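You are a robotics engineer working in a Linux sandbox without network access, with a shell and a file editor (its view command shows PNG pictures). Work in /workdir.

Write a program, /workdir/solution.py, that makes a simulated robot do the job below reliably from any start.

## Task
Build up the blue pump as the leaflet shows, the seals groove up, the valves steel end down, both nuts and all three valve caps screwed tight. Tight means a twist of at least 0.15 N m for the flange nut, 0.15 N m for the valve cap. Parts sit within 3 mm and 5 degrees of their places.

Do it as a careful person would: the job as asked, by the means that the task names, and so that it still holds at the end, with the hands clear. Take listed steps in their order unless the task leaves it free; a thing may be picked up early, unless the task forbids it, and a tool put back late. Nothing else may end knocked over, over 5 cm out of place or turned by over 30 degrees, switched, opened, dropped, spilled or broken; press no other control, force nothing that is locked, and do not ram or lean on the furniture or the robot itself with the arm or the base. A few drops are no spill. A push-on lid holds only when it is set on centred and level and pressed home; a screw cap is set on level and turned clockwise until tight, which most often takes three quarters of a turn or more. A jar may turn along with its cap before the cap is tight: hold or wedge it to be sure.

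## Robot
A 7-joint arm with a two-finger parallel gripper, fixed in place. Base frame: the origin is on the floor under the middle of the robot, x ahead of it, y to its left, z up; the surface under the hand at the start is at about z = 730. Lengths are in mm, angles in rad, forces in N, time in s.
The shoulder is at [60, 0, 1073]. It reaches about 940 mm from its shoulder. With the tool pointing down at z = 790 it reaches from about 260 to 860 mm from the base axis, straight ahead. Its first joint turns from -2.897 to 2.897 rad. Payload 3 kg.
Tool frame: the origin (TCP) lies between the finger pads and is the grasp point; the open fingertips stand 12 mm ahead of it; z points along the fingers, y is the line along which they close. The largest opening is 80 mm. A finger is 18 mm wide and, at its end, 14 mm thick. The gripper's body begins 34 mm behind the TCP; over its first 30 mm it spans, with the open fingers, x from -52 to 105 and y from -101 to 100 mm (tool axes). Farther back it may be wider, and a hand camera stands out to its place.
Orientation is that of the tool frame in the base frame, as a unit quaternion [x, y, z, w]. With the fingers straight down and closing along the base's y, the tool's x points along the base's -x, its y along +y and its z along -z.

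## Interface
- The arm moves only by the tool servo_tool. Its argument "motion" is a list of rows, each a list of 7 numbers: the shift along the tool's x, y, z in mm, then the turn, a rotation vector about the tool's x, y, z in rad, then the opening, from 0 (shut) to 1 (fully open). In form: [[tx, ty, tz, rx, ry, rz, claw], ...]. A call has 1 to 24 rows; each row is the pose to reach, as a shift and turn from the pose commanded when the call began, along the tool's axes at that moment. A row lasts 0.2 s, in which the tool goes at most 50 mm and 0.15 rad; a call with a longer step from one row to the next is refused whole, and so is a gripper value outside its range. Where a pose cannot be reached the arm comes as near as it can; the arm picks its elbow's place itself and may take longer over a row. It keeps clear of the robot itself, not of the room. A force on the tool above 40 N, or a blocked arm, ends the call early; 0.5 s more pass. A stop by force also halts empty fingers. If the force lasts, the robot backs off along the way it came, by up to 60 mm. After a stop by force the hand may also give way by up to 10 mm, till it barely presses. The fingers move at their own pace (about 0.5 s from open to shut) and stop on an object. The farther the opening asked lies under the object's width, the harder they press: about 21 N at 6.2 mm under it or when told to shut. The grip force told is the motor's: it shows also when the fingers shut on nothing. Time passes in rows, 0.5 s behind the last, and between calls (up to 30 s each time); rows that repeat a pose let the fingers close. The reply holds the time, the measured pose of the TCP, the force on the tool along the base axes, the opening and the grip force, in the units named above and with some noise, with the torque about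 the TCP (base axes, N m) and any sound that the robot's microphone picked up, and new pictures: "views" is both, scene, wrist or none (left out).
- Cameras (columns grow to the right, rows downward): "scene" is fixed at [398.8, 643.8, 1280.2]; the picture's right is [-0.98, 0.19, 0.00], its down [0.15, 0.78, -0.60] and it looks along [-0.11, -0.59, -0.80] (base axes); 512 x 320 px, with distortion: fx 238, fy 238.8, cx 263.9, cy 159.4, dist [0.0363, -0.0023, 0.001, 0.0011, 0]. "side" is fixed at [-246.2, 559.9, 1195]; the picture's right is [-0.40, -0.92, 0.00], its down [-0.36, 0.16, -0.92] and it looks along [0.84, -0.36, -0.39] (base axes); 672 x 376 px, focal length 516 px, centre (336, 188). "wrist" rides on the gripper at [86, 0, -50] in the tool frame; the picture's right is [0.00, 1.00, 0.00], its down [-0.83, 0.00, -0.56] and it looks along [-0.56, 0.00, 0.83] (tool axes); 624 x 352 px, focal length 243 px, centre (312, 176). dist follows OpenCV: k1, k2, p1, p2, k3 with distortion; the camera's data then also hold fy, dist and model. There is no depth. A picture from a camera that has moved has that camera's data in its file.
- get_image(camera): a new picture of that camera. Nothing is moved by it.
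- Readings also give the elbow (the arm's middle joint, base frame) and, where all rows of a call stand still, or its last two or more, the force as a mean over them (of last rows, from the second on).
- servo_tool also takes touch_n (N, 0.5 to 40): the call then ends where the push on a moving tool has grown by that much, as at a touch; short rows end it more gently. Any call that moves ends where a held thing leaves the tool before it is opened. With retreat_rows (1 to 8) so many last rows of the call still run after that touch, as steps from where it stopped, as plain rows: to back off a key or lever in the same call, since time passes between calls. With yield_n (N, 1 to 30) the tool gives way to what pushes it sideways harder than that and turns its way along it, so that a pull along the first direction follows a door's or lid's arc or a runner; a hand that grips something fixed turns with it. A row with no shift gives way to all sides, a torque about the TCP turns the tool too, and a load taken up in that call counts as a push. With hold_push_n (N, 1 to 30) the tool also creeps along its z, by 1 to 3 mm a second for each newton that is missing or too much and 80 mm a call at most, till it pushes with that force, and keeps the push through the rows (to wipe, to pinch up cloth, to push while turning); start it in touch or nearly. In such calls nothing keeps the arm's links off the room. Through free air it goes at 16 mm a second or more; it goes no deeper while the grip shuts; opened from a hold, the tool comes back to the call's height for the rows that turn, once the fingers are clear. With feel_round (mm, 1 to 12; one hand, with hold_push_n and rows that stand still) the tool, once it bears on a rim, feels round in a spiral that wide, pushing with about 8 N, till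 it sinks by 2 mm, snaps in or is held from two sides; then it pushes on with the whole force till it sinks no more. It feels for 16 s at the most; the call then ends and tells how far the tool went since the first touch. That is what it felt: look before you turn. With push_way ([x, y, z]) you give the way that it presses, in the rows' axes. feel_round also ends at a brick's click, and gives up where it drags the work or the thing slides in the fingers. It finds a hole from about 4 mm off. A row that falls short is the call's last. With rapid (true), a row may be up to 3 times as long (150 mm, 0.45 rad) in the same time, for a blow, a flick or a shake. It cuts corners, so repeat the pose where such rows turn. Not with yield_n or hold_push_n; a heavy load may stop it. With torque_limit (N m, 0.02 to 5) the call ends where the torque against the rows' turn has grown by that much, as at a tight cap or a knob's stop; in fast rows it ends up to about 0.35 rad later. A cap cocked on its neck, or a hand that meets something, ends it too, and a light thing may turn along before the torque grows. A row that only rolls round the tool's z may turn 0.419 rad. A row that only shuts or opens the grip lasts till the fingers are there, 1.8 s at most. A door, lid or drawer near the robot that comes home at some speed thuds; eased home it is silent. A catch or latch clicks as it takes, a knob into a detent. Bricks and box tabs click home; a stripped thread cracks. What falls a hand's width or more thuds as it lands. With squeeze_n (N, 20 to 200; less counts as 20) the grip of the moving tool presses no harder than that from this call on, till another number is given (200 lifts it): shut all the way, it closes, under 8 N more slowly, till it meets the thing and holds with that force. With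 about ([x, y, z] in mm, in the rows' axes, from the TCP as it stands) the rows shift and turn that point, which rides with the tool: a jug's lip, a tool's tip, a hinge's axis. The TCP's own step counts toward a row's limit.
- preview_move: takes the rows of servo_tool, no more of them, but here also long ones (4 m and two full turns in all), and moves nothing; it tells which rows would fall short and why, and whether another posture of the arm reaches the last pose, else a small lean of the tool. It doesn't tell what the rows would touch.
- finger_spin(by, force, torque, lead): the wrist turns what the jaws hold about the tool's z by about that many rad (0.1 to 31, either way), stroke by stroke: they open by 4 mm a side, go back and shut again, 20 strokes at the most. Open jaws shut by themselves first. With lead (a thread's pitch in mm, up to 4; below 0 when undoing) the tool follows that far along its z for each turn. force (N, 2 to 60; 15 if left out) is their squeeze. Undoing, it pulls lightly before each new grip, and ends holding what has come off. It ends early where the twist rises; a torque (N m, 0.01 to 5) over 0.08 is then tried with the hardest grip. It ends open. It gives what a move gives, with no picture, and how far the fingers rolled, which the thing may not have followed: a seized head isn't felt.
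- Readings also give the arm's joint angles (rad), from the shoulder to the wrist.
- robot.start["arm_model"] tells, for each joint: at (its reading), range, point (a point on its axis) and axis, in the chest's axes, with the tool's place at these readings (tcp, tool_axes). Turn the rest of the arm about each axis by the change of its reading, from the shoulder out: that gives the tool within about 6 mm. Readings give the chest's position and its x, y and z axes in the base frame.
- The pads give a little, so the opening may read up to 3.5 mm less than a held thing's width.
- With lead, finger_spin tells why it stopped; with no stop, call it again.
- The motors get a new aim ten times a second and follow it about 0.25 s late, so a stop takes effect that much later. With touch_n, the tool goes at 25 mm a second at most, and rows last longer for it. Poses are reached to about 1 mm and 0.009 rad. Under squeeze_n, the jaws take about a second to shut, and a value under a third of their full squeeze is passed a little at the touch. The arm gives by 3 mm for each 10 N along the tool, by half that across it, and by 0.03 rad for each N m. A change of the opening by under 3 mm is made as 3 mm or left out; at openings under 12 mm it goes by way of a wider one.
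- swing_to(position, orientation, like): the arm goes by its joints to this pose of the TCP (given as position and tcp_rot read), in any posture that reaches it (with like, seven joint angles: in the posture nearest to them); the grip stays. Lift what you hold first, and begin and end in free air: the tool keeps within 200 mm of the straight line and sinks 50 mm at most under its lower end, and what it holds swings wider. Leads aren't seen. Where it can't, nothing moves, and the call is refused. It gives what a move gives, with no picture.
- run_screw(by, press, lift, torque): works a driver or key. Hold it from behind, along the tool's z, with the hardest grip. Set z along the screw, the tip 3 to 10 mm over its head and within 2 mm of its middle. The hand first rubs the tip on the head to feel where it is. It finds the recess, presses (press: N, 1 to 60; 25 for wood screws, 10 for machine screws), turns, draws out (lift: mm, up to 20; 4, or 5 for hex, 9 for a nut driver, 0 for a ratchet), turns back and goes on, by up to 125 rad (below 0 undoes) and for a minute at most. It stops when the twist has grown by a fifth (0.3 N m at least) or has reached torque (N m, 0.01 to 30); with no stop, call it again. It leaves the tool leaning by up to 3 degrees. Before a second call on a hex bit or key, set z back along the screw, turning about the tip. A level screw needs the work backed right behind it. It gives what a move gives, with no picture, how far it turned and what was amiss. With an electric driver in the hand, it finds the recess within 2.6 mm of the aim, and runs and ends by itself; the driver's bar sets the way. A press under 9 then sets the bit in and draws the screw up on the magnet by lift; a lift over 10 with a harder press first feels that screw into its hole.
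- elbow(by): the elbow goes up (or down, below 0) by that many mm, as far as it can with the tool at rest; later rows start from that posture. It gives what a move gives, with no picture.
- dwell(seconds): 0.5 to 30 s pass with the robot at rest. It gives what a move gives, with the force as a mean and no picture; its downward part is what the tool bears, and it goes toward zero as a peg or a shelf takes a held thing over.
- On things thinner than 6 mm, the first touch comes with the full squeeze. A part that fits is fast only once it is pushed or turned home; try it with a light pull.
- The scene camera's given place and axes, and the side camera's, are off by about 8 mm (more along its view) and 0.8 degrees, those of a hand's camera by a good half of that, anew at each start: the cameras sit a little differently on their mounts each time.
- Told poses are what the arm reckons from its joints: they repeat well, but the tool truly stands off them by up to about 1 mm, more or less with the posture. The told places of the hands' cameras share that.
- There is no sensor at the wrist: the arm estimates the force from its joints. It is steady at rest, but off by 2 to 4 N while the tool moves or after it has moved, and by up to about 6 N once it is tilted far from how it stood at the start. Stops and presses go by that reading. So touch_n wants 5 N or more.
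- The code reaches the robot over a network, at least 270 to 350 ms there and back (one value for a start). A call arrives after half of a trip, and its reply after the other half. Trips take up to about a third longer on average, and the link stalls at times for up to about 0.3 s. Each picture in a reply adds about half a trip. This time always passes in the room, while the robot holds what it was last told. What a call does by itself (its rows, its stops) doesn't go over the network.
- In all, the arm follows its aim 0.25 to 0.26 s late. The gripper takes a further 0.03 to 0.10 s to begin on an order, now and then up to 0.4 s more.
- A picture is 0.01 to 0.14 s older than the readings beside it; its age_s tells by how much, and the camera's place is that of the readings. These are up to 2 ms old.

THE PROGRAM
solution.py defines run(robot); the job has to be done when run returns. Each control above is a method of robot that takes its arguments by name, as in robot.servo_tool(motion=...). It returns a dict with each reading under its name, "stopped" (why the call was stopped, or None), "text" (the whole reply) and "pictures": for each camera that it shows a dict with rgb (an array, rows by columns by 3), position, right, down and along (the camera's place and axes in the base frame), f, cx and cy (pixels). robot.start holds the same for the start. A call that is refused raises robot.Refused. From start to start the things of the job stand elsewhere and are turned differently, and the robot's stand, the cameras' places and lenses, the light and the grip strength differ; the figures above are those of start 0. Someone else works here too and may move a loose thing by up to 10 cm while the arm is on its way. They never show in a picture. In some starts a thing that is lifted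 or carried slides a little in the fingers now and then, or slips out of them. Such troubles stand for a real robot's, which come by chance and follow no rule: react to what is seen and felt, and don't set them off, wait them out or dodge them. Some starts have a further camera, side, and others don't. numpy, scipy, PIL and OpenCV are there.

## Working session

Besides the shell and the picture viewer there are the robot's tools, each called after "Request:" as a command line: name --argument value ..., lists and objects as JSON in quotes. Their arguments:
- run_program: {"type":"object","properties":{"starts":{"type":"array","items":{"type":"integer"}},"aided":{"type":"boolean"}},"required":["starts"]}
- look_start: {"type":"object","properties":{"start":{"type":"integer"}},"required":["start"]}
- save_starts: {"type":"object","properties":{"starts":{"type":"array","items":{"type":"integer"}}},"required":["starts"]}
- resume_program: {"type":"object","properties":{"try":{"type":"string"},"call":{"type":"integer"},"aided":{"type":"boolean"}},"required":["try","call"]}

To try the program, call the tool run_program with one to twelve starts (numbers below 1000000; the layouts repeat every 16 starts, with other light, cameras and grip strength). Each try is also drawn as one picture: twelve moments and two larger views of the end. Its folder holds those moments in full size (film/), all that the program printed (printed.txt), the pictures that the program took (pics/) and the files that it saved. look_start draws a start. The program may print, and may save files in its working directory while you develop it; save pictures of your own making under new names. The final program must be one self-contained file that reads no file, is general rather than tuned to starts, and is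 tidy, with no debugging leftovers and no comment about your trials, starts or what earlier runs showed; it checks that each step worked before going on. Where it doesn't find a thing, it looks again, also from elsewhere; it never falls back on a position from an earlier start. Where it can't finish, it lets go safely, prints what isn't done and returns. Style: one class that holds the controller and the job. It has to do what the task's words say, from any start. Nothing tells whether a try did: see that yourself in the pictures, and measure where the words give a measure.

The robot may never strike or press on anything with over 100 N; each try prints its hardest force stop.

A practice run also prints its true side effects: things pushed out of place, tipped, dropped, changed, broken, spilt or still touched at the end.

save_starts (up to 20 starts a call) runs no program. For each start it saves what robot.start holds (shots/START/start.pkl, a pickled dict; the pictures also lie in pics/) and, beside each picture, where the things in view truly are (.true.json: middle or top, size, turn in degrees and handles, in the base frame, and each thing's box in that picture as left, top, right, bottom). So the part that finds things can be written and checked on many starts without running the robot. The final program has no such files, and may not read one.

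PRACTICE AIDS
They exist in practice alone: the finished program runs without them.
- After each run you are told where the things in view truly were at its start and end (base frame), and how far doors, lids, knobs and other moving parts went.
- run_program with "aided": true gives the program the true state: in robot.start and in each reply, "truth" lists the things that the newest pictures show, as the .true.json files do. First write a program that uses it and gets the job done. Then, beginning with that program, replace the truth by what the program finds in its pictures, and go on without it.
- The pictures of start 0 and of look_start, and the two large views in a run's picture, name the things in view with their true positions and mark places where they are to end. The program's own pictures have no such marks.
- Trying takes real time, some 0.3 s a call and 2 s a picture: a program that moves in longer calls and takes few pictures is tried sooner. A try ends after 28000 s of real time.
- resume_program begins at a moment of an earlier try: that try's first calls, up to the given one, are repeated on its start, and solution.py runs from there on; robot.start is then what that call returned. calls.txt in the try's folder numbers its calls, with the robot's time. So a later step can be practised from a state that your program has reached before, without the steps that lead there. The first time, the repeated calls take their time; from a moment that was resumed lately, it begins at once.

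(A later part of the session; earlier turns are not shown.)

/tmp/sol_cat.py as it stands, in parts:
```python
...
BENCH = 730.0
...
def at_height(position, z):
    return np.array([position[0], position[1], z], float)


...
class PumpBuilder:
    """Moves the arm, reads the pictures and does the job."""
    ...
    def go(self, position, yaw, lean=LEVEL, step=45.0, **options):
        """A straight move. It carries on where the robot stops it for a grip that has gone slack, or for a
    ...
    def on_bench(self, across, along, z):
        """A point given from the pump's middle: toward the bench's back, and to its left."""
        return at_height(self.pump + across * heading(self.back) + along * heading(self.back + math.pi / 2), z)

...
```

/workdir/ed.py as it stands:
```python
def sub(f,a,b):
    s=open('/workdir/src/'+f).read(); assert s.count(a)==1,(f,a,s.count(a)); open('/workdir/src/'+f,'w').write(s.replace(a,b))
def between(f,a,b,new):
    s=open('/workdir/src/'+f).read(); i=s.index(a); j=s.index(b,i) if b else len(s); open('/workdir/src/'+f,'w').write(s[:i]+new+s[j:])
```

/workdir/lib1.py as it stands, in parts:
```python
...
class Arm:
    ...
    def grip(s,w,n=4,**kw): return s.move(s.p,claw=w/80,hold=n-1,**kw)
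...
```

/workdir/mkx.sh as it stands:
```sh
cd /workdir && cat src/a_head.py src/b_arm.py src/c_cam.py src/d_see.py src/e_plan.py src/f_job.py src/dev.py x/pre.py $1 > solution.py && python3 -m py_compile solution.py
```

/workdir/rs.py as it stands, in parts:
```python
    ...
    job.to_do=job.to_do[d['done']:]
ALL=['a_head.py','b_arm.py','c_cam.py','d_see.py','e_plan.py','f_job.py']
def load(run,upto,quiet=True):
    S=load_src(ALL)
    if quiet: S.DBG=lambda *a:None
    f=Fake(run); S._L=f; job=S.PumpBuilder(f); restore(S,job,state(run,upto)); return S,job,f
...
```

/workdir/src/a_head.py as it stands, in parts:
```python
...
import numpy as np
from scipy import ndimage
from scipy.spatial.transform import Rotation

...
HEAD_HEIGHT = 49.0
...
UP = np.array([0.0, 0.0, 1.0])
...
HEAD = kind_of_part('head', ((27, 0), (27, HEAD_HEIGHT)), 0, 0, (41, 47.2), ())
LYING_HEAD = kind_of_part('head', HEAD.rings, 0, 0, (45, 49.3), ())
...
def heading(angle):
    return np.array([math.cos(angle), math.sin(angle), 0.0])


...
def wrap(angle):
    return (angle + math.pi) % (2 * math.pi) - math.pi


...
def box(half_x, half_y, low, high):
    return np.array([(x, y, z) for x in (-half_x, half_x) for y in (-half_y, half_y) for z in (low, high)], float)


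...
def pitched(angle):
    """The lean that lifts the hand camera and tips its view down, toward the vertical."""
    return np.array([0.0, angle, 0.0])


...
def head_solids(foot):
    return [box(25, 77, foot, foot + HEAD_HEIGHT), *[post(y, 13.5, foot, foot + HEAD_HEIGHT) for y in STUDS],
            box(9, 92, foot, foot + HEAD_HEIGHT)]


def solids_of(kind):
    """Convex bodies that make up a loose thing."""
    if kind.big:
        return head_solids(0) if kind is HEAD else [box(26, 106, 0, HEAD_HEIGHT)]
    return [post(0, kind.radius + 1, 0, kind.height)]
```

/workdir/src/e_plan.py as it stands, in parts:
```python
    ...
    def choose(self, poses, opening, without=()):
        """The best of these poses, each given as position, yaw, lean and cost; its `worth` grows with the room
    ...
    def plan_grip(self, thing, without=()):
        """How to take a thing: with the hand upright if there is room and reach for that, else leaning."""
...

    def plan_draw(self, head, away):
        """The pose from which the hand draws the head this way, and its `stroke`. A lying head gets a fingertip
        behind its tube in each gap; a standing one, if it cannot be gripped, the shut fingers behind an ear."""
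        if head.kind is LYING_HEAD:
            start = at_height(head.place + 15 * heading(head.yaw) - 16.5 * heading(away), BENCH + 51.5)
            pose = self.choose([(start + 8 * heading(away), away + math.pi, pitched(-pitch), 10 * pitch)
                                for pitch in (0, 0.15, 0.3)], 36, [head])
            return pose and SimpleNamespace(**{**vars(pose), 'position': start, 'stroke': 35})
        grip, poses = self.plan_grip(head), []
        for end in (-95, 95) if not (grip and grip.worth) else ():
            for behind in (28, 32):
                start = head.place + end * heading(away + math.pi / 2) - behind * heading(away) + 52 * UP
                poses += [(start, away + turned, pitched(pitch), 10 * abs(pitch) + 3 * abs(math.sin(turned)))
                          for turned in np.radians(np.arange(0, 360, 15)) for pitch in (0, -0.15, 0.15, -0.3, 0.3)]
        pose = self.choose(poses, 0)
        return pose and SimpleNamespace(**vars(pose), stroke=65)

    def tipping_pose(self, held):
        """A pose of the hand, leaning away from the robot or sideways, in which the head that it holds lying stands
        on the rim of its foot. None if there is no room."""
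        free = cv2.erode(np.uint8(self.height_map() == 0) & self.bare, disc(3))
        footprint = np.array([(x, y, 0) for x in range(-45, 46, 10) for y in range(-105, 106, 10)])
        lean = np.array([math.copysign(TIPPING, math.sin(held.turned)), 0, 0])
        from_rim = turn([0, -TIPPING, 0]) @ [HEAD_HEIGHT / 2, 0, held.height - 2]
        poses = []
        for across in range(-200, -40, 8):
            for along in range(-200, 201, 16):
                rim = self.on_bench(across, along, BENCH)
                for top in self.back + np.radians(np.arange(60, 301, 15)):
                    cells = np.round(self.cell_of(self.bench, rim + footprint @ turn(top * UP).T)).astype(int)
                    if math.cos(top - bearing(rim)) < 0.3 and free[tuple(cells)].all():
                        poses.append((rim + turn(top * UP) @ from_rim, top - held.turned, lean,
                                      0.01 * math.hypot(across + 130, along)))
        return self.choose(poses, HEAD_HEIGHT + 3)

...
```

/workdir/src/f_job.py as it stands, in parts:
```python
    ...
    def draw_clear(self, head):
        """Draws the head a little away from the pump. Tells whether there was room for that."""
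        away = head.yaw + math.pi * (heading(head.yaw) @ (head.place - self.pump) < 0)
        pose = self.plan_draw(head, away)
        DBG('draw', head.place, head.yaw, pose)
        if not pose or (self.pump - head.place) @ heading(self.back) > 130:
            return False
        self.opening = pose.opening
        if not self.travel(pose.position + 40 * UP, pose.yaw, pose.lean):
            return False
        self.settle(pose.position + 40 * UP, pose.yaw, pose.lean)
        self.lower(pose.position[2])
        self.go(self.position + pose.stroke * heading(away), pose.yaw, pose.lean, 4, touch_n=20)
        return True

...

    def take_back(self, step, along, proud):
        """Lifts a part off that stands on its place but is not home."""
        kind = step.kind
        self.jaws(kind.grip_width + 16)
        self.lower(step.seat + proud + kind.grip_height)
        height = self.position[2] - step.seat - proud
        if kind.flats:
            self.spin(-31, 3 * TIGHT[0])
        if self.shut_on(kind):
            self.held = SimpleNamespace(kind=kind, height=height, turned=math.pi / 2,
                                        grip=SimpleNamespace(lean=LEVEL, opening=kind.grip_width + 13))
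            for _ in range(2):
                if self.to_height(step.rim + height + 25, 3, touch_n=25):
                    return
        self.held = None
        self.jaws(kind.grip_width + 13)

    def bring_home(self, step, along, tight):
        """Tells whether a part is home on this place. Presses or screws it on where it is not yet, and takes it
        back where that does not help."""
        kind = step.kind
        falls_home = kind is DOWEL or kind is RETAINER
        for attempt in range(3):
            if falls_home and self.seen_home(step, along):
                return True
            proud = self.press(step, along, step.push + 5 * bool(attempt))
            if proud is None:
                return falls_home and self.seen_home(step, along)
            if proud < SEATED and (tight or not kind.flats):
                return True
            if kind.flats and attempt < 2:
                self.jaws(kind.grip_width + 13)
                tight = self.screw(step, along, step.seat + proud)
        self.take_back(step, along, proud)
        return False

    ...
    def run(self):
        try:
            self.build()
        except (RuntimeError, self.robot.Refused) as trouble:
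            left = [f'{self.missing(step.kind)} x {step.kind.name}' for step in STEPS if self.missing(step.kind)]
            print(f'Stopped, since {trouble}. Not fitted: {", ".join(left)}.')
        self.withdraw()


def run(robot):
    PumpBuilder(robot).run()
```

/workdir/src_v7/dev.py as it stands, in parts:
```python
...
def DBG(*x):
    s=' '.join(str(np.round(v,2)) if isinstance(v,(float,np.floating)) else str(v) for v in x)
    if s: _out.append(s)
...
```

View /workdir/runs/060_start139/film.png

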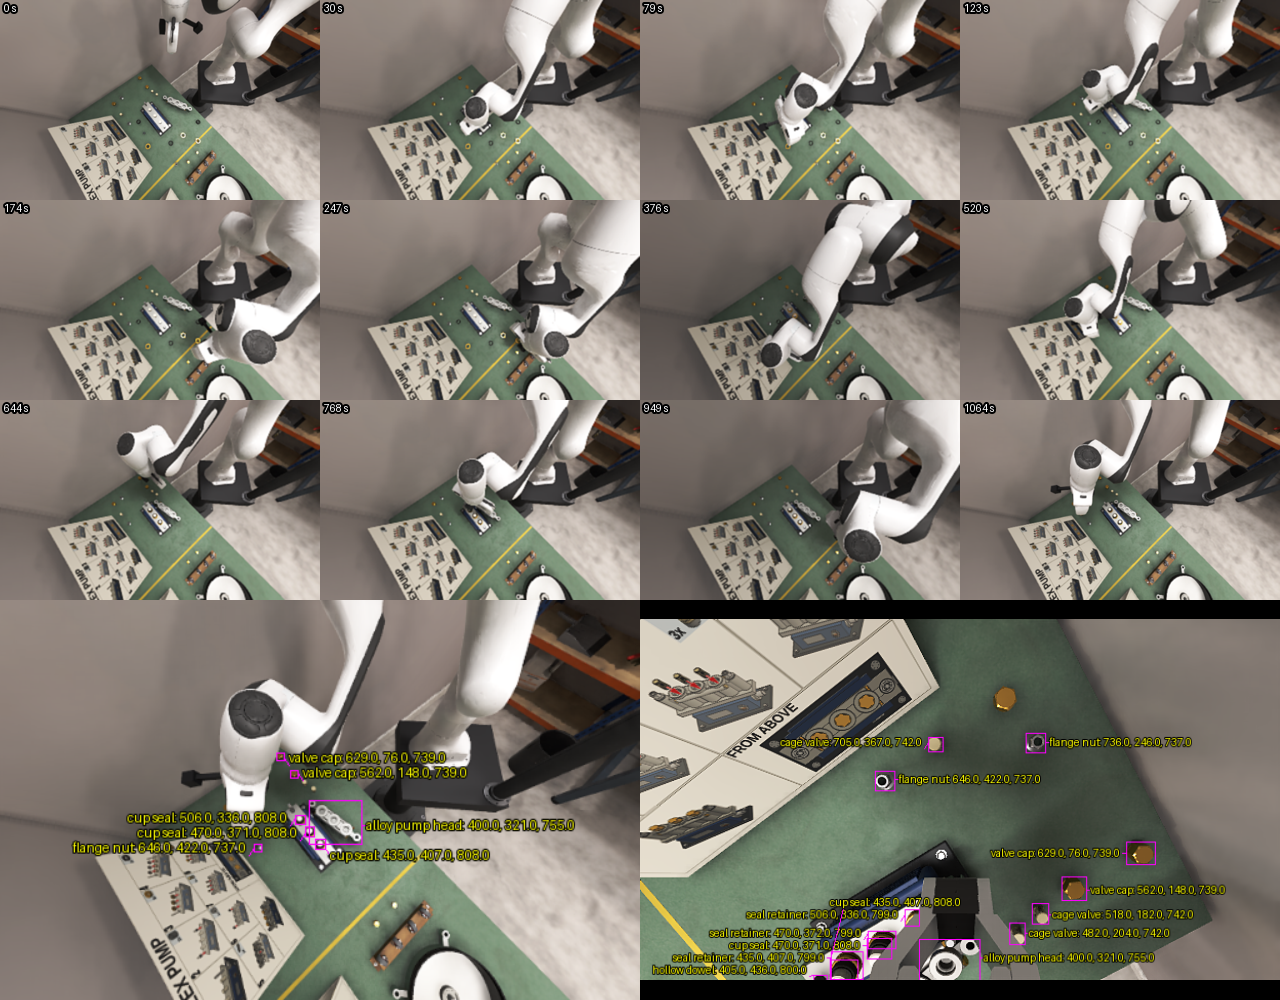

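```bash
cd /workdir && python3 - <<'E'
from ed import *
sub('a_head.py',"return head_solids(0) if kind is HEAD else [box(26, 106, 0, HEAD_HEIGHT)]","return [box(26, 106, 0, HEAD_HEIGHT)] if kind is LYING_HEAD else head_solids(0)")
sub('e_plan.py',"""        for end in (-95, 95) if not (grip and grip.worth) else ():
            for behind in (28, 32):
                start = head.place + end * heading(away + math.pi / 2) - behind * heading(away) + 52 * UP
                poses += [(start, away + turned, pitched(pitch), 10 * abs(pitch) + 3 * abs(math.sin(turned)))
                          for turned in np.radians(np.arange(0, 360, 15)) for pitch in (0, -0.15, 0.15, -0.3, 0.3)]
""","""        for end in (-108, -102, -96, 96, 102, 108) if not (grip and grip.worth) else ():
            for behind in (26, 29, 32):
                start = head.place + end * heading(away + math.pi / 2) - behind * heading(away) + 52 * UP
                poses += [(start, away + turned, pitched(pitch), 10 * abs(pitch) + abs(end) / 3 - 32)
                          for turned in np.radians(np.arange(0, 360, 15)) for pitch in (0, -0.15, 0.15, -0.3, 0.3)]
""")
E
cat > t51.py <<'E'
from rs import *
import math,time
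S,job,f=load('runs/060_start139',400)
head=[t for t in job.things if t.kind.big][0]
print(head.place,head.yaw-job.back,(head.place-job.pump)@S.heading(job.back),(head.place-job.pump)@S.heading(job.back+math.pi/2))
job.things=[t for t in job.things if t.kind.grip_width]
t=time.time(); p=job.plan_draw(head,head.yaw+math.pi); print(p,time.time()-t)
for kind in (S.HEAD,S.FLIPPED_HEAD):
  head.kind=kind
  for along in (0,-40,70):
    for ang in (0,0.1,-0.2,0.4):
        row=''
        for gap in (0,6,12,20,30):
            across=-(52+max(20+50*abs(math.sin(ang)),12.5+92*abs(math.sin(ang)))+gap)
            head.place=job.on_bench(across,along,730); head.yaw=job.back+ang
            g=job.plan_grip(head); away=head.yaw+math.pi
            p=job.plan_draw(head,away)
            row+=f" {across:.0f}:"+('G%d'%g.worth if g else '--')+('/D%d(%.0f,%.0f,%.1f)'%(p.worth,(p.position-head.place)@S.heading(head.yaw+math.pi/2),math.degrees(S.wrap(p.yaw-away)),p.lean[1]) if p else '/--')
        print(along,ang,row)
E
time python3 t51.py
```

```text
[399.657 321.349 730.   ] 0.20697069686750025 -85.15475817621137 14.09255493805363
namespace(position=array([331.727, 403.893, 782.   ]), yaw=np.float64(7.275765581858339), lean=array([0., 0., 0.]), opening=0, merit=np.float64(6.11199998012385), worth=8.5, stroke=65) 0.28297924995422363
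0 0  -72:--/D0(-108,165,-0.3) -78:--/D6(108,-45,0.1) -84:--/D6(-102,-180,-0.1) -92:G6/-- -102:G8/--
0 0.1  -77:--/D8(108,-165,-0.1) -83:--/D8(108,-165,0.0) -89:--/D10(108,-165,0.0) -97:G6/-- -107:G8/--
0 -0.2  -83:--/D10(-108,-180,0.0) -89:--/D10(-108,-180,0.0) -95:G6/-- -103:G8/-- -113:G10/--
0 0.4  -100:G8/-- -106:G6/-- -112:G10/-- -120:G11/-- -130:G12/--
-40 0  -72:--/D8(-102,-165,0.0) -78:--/D8(-102,-165,0.0) -84:--/D8(-102,-165,0.0) -92:G6/-- -102:G8/--
-40 0.1  -77:--/D8(-102,-165,0.0) -83:--/D8(-102,-165,0.0) -89:--/D8(-102,-165,0.0) -97:G6/-- -107:G8/--
-40 -0.2  -83:--/D10(-108,-180,0.0) -89:--/D10(-108,-180,0.0) -95:G6/-- -103:G8/-- -113:G8/--
-40 0.4  -100:G10/-- -106:G6/-- -112:G8/-- -120:G11/-- -130:G12/--
70 0  -72:--/D10(108,-180,0.0) -78:--/D8(102,-180,0.0) -84:--/D8(102,-180,0.0) -92:--/D8(102,-180,0.0) -102:G6/--
70 0.1  -77:--/D8(108,-120,0.0) -83:--/D8(108,-120,0.0) -89:--/D8(108,-120,0.0) -97:--/D10(108,-135,0.0) -107:G8/--
70 -0.2  -83:--/D10(-108,-180,0.0) -89:--/D10(-108,-180,0.0) -95:G6/-- -103:G8/-- -113:G10/--
70 0.4  -100:G6/-- -106:G6/-- -112:G10/-- -120:G10/-- -130:G12/--
0 0  -72:--/D0(-108,165,-0.3) -78:--/D6(108,-45,0.1) -84:--/D6(-102,-180,-0.1) -92:G8/-- -102:G11/--
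0 0.1  -77:--/D8(108,-165,-0.1) -83:--/D8(108,-165,0.0) -89:G6/-- -97:G8/-- -107:G11/--
0 -0.2  -83:--/D10(-108,-180,0.0) -89:G0/D10(-108,-180,0.0) -95:G8/-- -103:G10/-- -113:G12/--
0 0.4  -100:G6/-- -106:G6/-- -112:G8/-- -120:G11/-- -130:G12/--
-40 0  -72:--/D8(-102,-165,0.0) -78:--/D8(-102,-165,0.0) -84:--/D8(-102,-165,0.0) -92:G8/-- -102:G11/--
-40 0.1  -77:--/D8(-102,-165,0.0) -83:--/D8(-102,-165,0.0) -89:G6/-- -97:G8/-- -107:G11/--
-40 -0.2  -83:--/D10(-108,-180,0.0) -89:G0/D10(-108,-180,0.0) -95:G8/-- -103:G11/-- -113:G8/--
-40 0.4  -100:G11/-- -106:G6/-- -112:G8/-- -120:G11/-- -130:G12/--
70 0  -72:--/D10(108,-180,0.0) -78:--/D8(102,-180,0.0) -84:--/D8(102,-180,0.0) -92:--/D8(102,-180,0.0) -102:G6/--
70 0.1  -77:--/D8(108,-120,0.0) -83:--/D8(108,-120,0.0) -89:--/D8(108,-120,0.0) -97:--/D10(108,-135,0.0) -107:G10/--
70 -0.2  -83:--/D10(-108,-180,0.0) -89:G0/D10(-108,-180,0.0) -95:G10/-- -103:G11/-- -113:G10/--
70 0.4  -100:G6/-- -106:G6/-- -112:G10/-- -120:G10/-- -130:G12/--
real	0m18.093s
user	0m17.649s
sys	0m0.636s
```

```bash
cd /workdir && python3 - <<'E'
from ed import *
between('e_plan.py',"    def plan_draw(self","    def tipping_pose",'''    def plan_draw(self, head):
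        """The pose from which the hand draws the head away from the pump, and its `stroke`. A lying head gets a
        fingertip behind its tube in each gap; a standing one that cannot be gripped, the shut fingers behind an ear."""
        yaw = head.yaw + math.pi * (heading(head.yaw) @ (head.place - self.pump) < 0)
        away, lengthwise = heading(yaw), heading(yaw + math.pi / 2)
        if head.kind is LYING_HEAD:
            start = at_height(head.place + 15 * heading(head.yaw) - 16.5 * away, BENCH + 51.5)
            pose = self.choose([(start + 8 * away, yaw + math.pi, pitched(-pitch), 10 * pitch)
                                for pitch in (0, 0.15, 0.3)], 36, [head])
            return pose and SimpleNamespace(**{**vars(pose), 'position': start}, stroke=35 * away)
        grip = self.plan_grip(head)
        if grip and grip.worth:
            return None
        pose = self.choose([(head.place + end * lengthwise - behind * away + 52 * UP, yaw + turned, pitched(pitch),
                             10 * abs(pitch) + (abs(end) - 96) / 3)
                            for end in (-108, -102, -96, 96, 102, 108) for behind in (26, 29, 32)
                            for turned in np.radians(np.arange(0, 360, 15)) for pitch in 0.15 * np.arange(-2, 3)], 0)
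        inward = pose and (head.place - pose.position) @ lengthwise * lengthwise
        return pose and SimpleNamespace(**vars(pose), stroke=60 * away + 0.2 * inward)

''')
sub('f_job.py',"""        away = head.yaw + math.pi * (heading(head.yaw) @ (head.place - self.pump) < 0)
        pose = self.plan_draw(head, away)
""","""        pose = self.plan_draw(head)
""")
sub('f_job.py',"self.go(self.position + pose.stroke * heading(away), pose.yaw","self.go(self.position + pose.stroke, pose.yaw")
E
sed -i 's/job.plan_draw(head,head.yaw+math.pi)/job.plan_draw(head)/; s/job.plan_draw(head,away)/job.plan_draw(head)/' t51.py; python3 t51.py | head -4
cat > x/head.py <<'E'
def _run(robot):
    job=PumpBuilder(robot); job.to_do=job.to_do[8:]; job.run()
E
sh mkx.sh x/head.py; sed -n 355,368p runs/060_start139/calls.txt | cut -c1-150
```

```text
[399.657 321.349 730.   ] 0.20697069686750025 -85.15475817621137 14.09255493805363
namespace(position=array([331.727, 403.893, 782.   ]), yaw=np.float64(7.275765581858339), lean=array([0., 0., 0.]), opening=0, merit=np.float64(6.11199998012385), worth=8.5, stroke=array([-15.708, -61.396,   0.   ])) 0.28655028343200684
0 0  -72:--/D0(-108,165,-0.3) -78:--/D6(108,-45,0.1) -84:--/D6(-102,-180,-0.1) -92:G6/-- -102:G8/--
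0 0.1  -77:--/D8(108,-165,-0.1) -83:--/D8(108,-165,0.0) -89:--/D10(108,-165,0.0) -97:G6/-- -107:G8/--
355 575.1 s servo_tool
356 576.1 s servo_tool
357 577.2 s servo_tool
358 578.8 s servo_tool
359 580.1 s servo_tool
360 585.0 s servo_tool
361 588.5 s servo_tool
362 591.0 s servo_tool
363 592.2 s servo_tool
364 593.6 s servo_tool
365 596.9 s servo_tool
366 598.8 s servo_tool
367 599.1 s get_image
368 601.8 s servo_tool
```

Request:
resume_program --try "060_start139" --call 364

```text
start 139: the program ran to its end; ended at 2205 s after 638 calls; force stops 0; side effects: none; picture: runs/061_start139/film.png
truly, at the start (base frame, mm): alloy pump head middle [335.0, 267.0, 755.0], turned 159.0 degrees; hollow dowel middle [322.0, 625.0, 736.0], turned -156.0 degrees; hollow dowel middle [535.0, 475.0, 736.0], turned -163.0 degrees; seal retainer middle [193.0, 491.0, 735.0], turned -11.0 degrees; cup seal middle [187.0, 374.0, 734.0], turned 149.0 degrees; cage valve middle [518.0, 182.0, 742.0], turned -27.0 degrees; seal retainer middle [499.0, 548.0, 735.0], turned -31.0 degrees; cup seal middle [360.0, 519.0, 734.0], turned -79.0 degrees; cage valve middle [482.0, 204.0, 742.0], turned -36.0 degrees; seal retainer middle [285.0, 467.0, 735.0], turned -2.0 degrees; cup seal middle [584.0, 406.0, 734.0], turned -133.0 degrees; cage valve middle [705.0, 367.0, 742.0], turned -95.0 degrees; flange nut middle [736.0, 246.0, 737.0], turned 140.0 degrees; flange nut middle [646.0, 422.0, 737.0], turned 94.0 degrees; valve cap middle [629.0, 76.0, 739.0], turned -75.0 degrees; valve cap middle [562.0, 148.0, 739.0], turned 169.0 degrees
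truly, at the end (base frame, mm): alloy pump head middle [470.0, 372.0, 818.0], turned 135.0 degrees; hollow dowel middle [535.0, 306.0, 800.0], turned -136.0 degrees; hollow dowel middle [405.0, 437.0, 800.0], turned 132.0 degrees; seal retainer middle [506.0, 336.0, 799.0], turned 7.0 degrees; cup seal middle [506.0, 336.0, 808.0], turned 167.0 degrees; cage valve middle [470.0, 372.0, 839.0], turned -11.0 degrees; seal retainer middle [435.0, 407.0, 799.0], turned 34.0 degrees; cup seal middle [470.0, 371.0, 808.0], turned -98.0 degrees; seal retainer middle [470.0, 372.0, 799.0], turned 19.0 degrees; cup seal middle [435.0, 407.0, 808.0], turned 160.0 degrees; cage valve middle [505.0, 336.0, 839.0], turned -35.0 degrees; flange nut middle [405.0, 436.0, 850.0], turned -61.0 degrees; flange nut middle [535.0, 306.0, 850.0], turned 179.0 degrees; valve cap middle [435.0, 407.0, 848.0], turned 150.0 degrees; valve cap middle [506.0, 336.0, 848.0], turned -105.0 degrees; valve cap middle [470.0, 372.0, 848.0], turned -104.0 degrees
```

```bash
cd /workdir && grep -v "merits\|lower\|carry\|spin" runs/061_start139/out.txt | head -40 | cut -c1-260; cat runs/061_start139/printed.txt; sed -n '365,$p' runs/061_start139/calls.txt | awk 'NR%25==1'
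```

```text
guess [468. 458. 730.] [472.57 374.08 720.92   0.     0.     0.78] 0.77
calib 2 [469.87 371.59 730.     0.     0.     0.79] 0.82 [ 1.64 -0.   -9.35  0.   -0.   -0.   -0.  ]
calib [469.83 371.58 730.     0.     0.     0.79] 0.81 [ 1.47  0.38 -9.69  0.   -0.   -0.01  0.  ]
   travel [ 0.21  0.19 -0.7 ]  [ 0.4   0.09  0.33  2.37 -0.05  0.69 -0.02]
head [399.76 321.21 730.     0.     0.     0.99] [0.89, 0.89, 0.3, 0.29, 0.28, 0.31, 0.3, 0.28, 0.46, 0.35]
things hea(400,321) cap(629,77) cap(562,148) nut(735,247) val(481,205) val(517,182) cap(774,298) nut(645,423) val(704,368) str(202,556)1.5 str(254,608)1.5 unk(109,543)1.4 unk(488,266)1.4 unk(863,394)1.4 unk(474,800)1.4
draw [399.76 321.21 730.  ] 0.99 namespace(position=array([323.5 , 401.98, 782.  ]), yaw=np.float64(7.537888875192547), lean=array([0., 0., 0.]), opening=0, merit=np.float64(4.237067830367071), worth=8.5, stroke=array([-14.68, -62.06,   0.  ]))
   travel [ 0.1  -0.68  0.2 ]  [ 0.53  0.32  0.41  2.45 -0.32  0.42 -0.04]
   travel [ 1.11 -0.61 -0.3 ]  [ 0.27  0.1   0.46  2.37 -0.06  0.7  -0.01]
head [390.71 295.09 730.     0.     0.     1.3 ] [0.87, 0.43, 0.24, 0.27, 0.25, 0.24, 0.26, 0.24, 0.41, 0.29]
things cap(629,77) cap(562,148) nut(735,247) val(481,205) val(517,182) cap(774,298) nut(645,423) val(704,368) hea(391,295) str(202,556)1.5 str(254,608)1.5 unk(495,264)1.4 unk(566,307)1.4 unk(478,782)1.4 unk(458,855)1.4
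pick 92 head [390.71 295.09] yaw 2.87 [0 0 0] 8.5
   travel [0.79 0.01 0.6 ]  [-0.03  0.3   0.67  2.56 -0.51  0.4  -1.78]
  refind head [-0.3  -0.05] str 1 share 0.85 None est [390.41 295.04]
  down [ 0.19 -0.34  0.6 ] 
  shut [ 0.19 -0.64  0.6 ] 47.2 38.3 
  inhand shut w 47.2 f 38.3
   travel [-1.03  0.12  0.4 ]  [-0.06  0.31  0.81  2.2  -0.32  0.75 -1.4 ]
  inhand hover w 47.2 f 38.4
  press 0.1
pick 124 nut [645.15 422.69] yaw 0.53 [0. 0. 0.] 12
   travel [ 0.85 -0.39  0.9 ]  [ 0.42  0.91  0.26  1.43 -0.28  0.83  0.25]
  refind nut [ 0.2  -0.07] str 0.82 share 1.0 None est [645.35 422.63]
  down [0.05 0.17 0.7 ] 
  shut [ 0.05 -0.13  0.5 ] 16.5 38.7 
  inhand shut w 16.5 f 38.7
   travel [-0.01  0.35  0.9 ]  [-0.16  0.39  0.74  2.15 -0.41  0.73 -1.5 ]
  inhand hover w 16.5 f 39.1
  RIM (0, 0) 854.8
  set 852.0
  screwed 18 842.99 True the twist at the wrist rose to the torque asked for
  press 0.1
pick 226 nut [735.47 246.64] yaw 5.6 [ 0.  -0.1  0. ] 11.5
   travel [0.93 0.96 0.9 ]  [ 0.41  0.87 -0.05  1.5  -0.07  0.73  1.11]
  refind nut [ 0.02 -0.07] str 0.82 share 0.95 None est [735.49 246.58]
  down [ 0.51 -0.18 -0.2 ] 
  shut [ 0.41 -0.28  0.  ] 16.5 39.3 
  inhand shut w 16.5 f 39.3
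spots [0]
aside 238 [383.6  285.28 730.  ] 1.13 12
365 594.0 s get_image
390 635.2 s servo_tool
415 670.5 s servo_tool
440 715.4 s get_image
465 755.3 s servo_tool
490 810.2 s servo_tool
515 847.2 s servo_tool
540 940.6 s servo_tool
565 1016.1 s servo_tool
590 1119.2 s servo_tool
615 1165.2 s servo_tool
640 1227.1 s servo_tool
665 1331.8 s servo_tool
690 1417.0 s servo_tool
715 1476.4 s servo_tool
740 1517.2 s servo_tool
765 1554.7 s servo_tool
790 1597.4 s servo_tool
815 1639.6 s servo_tool
840 1744.1 s servo_tool
865 1802.6 s servo_tool
890 1866.2 s servo_tool
915 1970.5 s servo_tool
940 2017.1 s servo_tool
965 2066.3 s servo_tool
990 2171.7 s servo_tool
```

View /workdir/runs/061_start139/film.png

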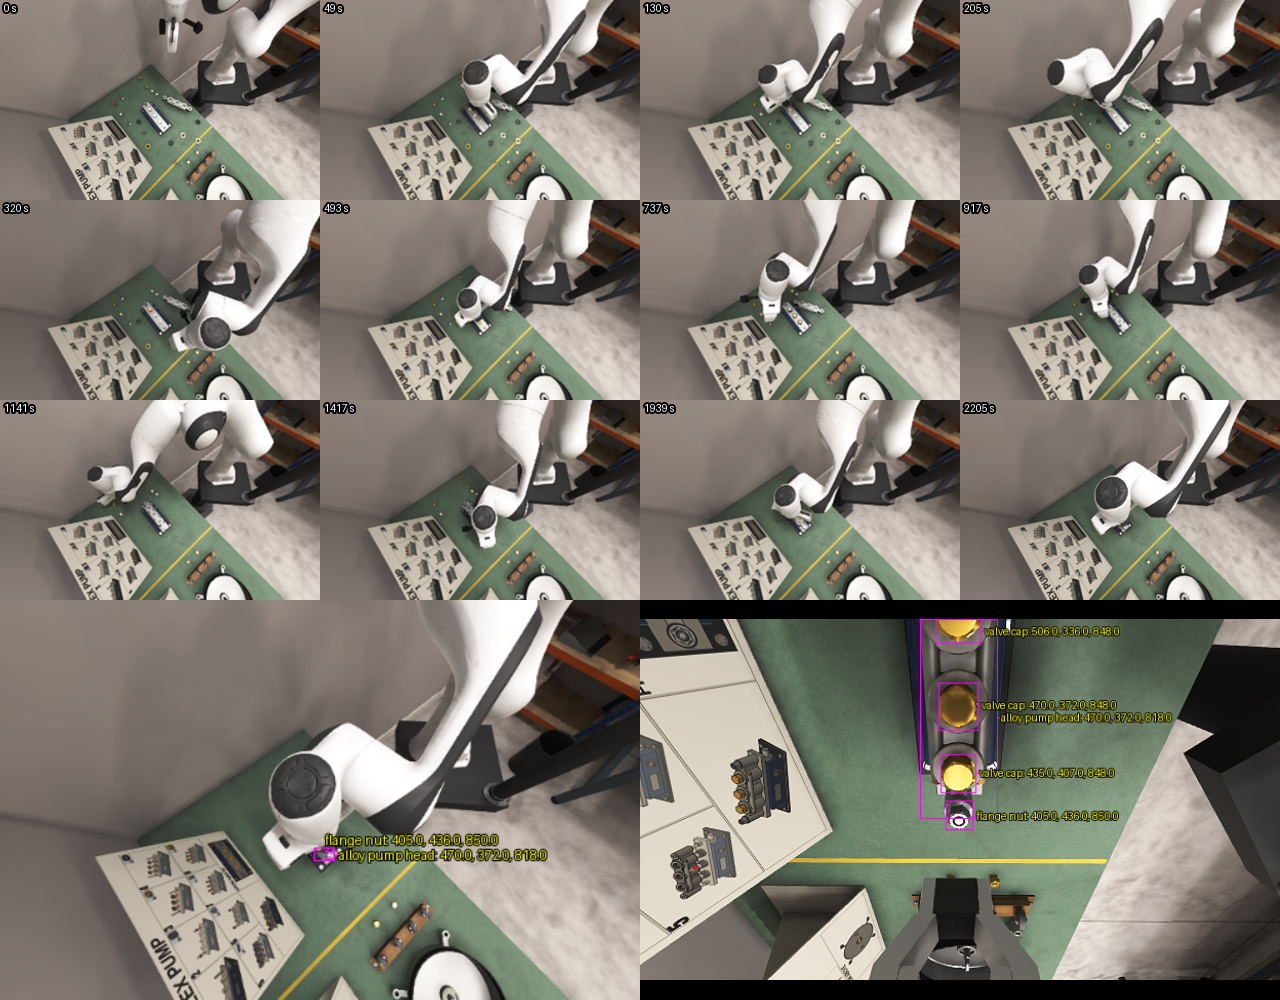

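```bash
cd /workdir && python3 - <<'E'
from ed import *
sub('e_plan.py',"""        grip = self.plan_grip(head)
        if grip and grip.worth:
            return None
""","""        grip = self.plan_grip(head, self.things)
        if grip and grip.worth:
            return None
""")
E
cat > final.sh <<'E'
cd /workdir && cat src/a_head.py src/b_arm.py src/c_cam.py src/d_see.py src/e_plan.py src/f_job.py | grep -v '^ *DBG(' > ${1:-final.py} && python3 -m py_compile ${1:-final.py}
E
sh final.sh; wc final.py; grep -n "DBG\|_L\b" final.py; awk 'length>120{print FILENAME": "FNR": "length}' final.py; python3 -m pyflakes final.py 2>&1 | head; python3 -m pylint --version 2>&1 | head -1; python3 -m pycodestyle --version
cat > lint.py <<'E'
import ast,sys,re
src=open('final.py').read(); T=ast.parse(src)
for f in ast.walk(T):
    if isinstance(f,ast.FunctionDef):
        st={n.id for n in ast.walk(f) if isinstance(n,ast.Name) and isinstance(n.ctx,ast.Store)}|{a.arg for a in f.args.args}
        ld={n.id for n in ast.walk(f) if isinstance(n,ast.Name) and isinstance(n.ctx,ast.Load)}
        u=st-ld-{'_'}
        if u: print('unused in',f.name,u)
        if len(re.findall(r'\b'+f.name+r'\b',src))<2: print('uncalled',f.name)
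        if f.end_lineno-f.lineno>38: print('long',f.name,f.end_lineno-f.lineno)
for n in T.body:
    if isinstance(n,ast.Assign):
        for t in n.targets:
            if len(re.findall(r'\b'+t.id+r'\b',src))<2: print('unused const',t.id)
    if isinstance(n,(ast.Import,ast.ImportFrom)):
        for a in n.names:
            if len(re.findall(r'\b'+(a.asname or a.name)+r'\b',src))<2: print('unused import',a.name)
E
python3 lint.py; grep -n ndimage final.py
```

```text
 1698 11348 92094 final.py
python3.13: No module named pyflakes
python3.13: No module named pylint
unused in head_edges {'eye'}
unused in lying_edges {'eye'}
uncalled __init__
long fit 51
unused in take_back {'along'}
unused import ndimage
8:from scipy import ndimage
python3.13: No module named pycodestyle
```

```bash
cd /workdir && python3 - <<'E'
from ed import *
sub('a_head.py',"from scipy import ndimage\n","")
sub('f_job.py',"def take_back(self, step, along, proud):","def take_back(self, step, proud):")
sub('f_job.py',"self.take_back(step, along, proud)","self.take_back(step, proud)")
sub('f_job.py',"except (RuntimeError, self.robot.Refused) as trouble:","except (RuntimeError, ValueError, self.robot.Refused) as trouble:")
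E
grep -n "ndimage" src/*.py; rm -rf src_v8; cp -r src src_v8; sh final.sh; python3 lint.py; sh mk.sh
```

```text
unused in head_edges {'eye'}
unused in lying_edges {'eye'}
uncalled __init__
long fit 51
```

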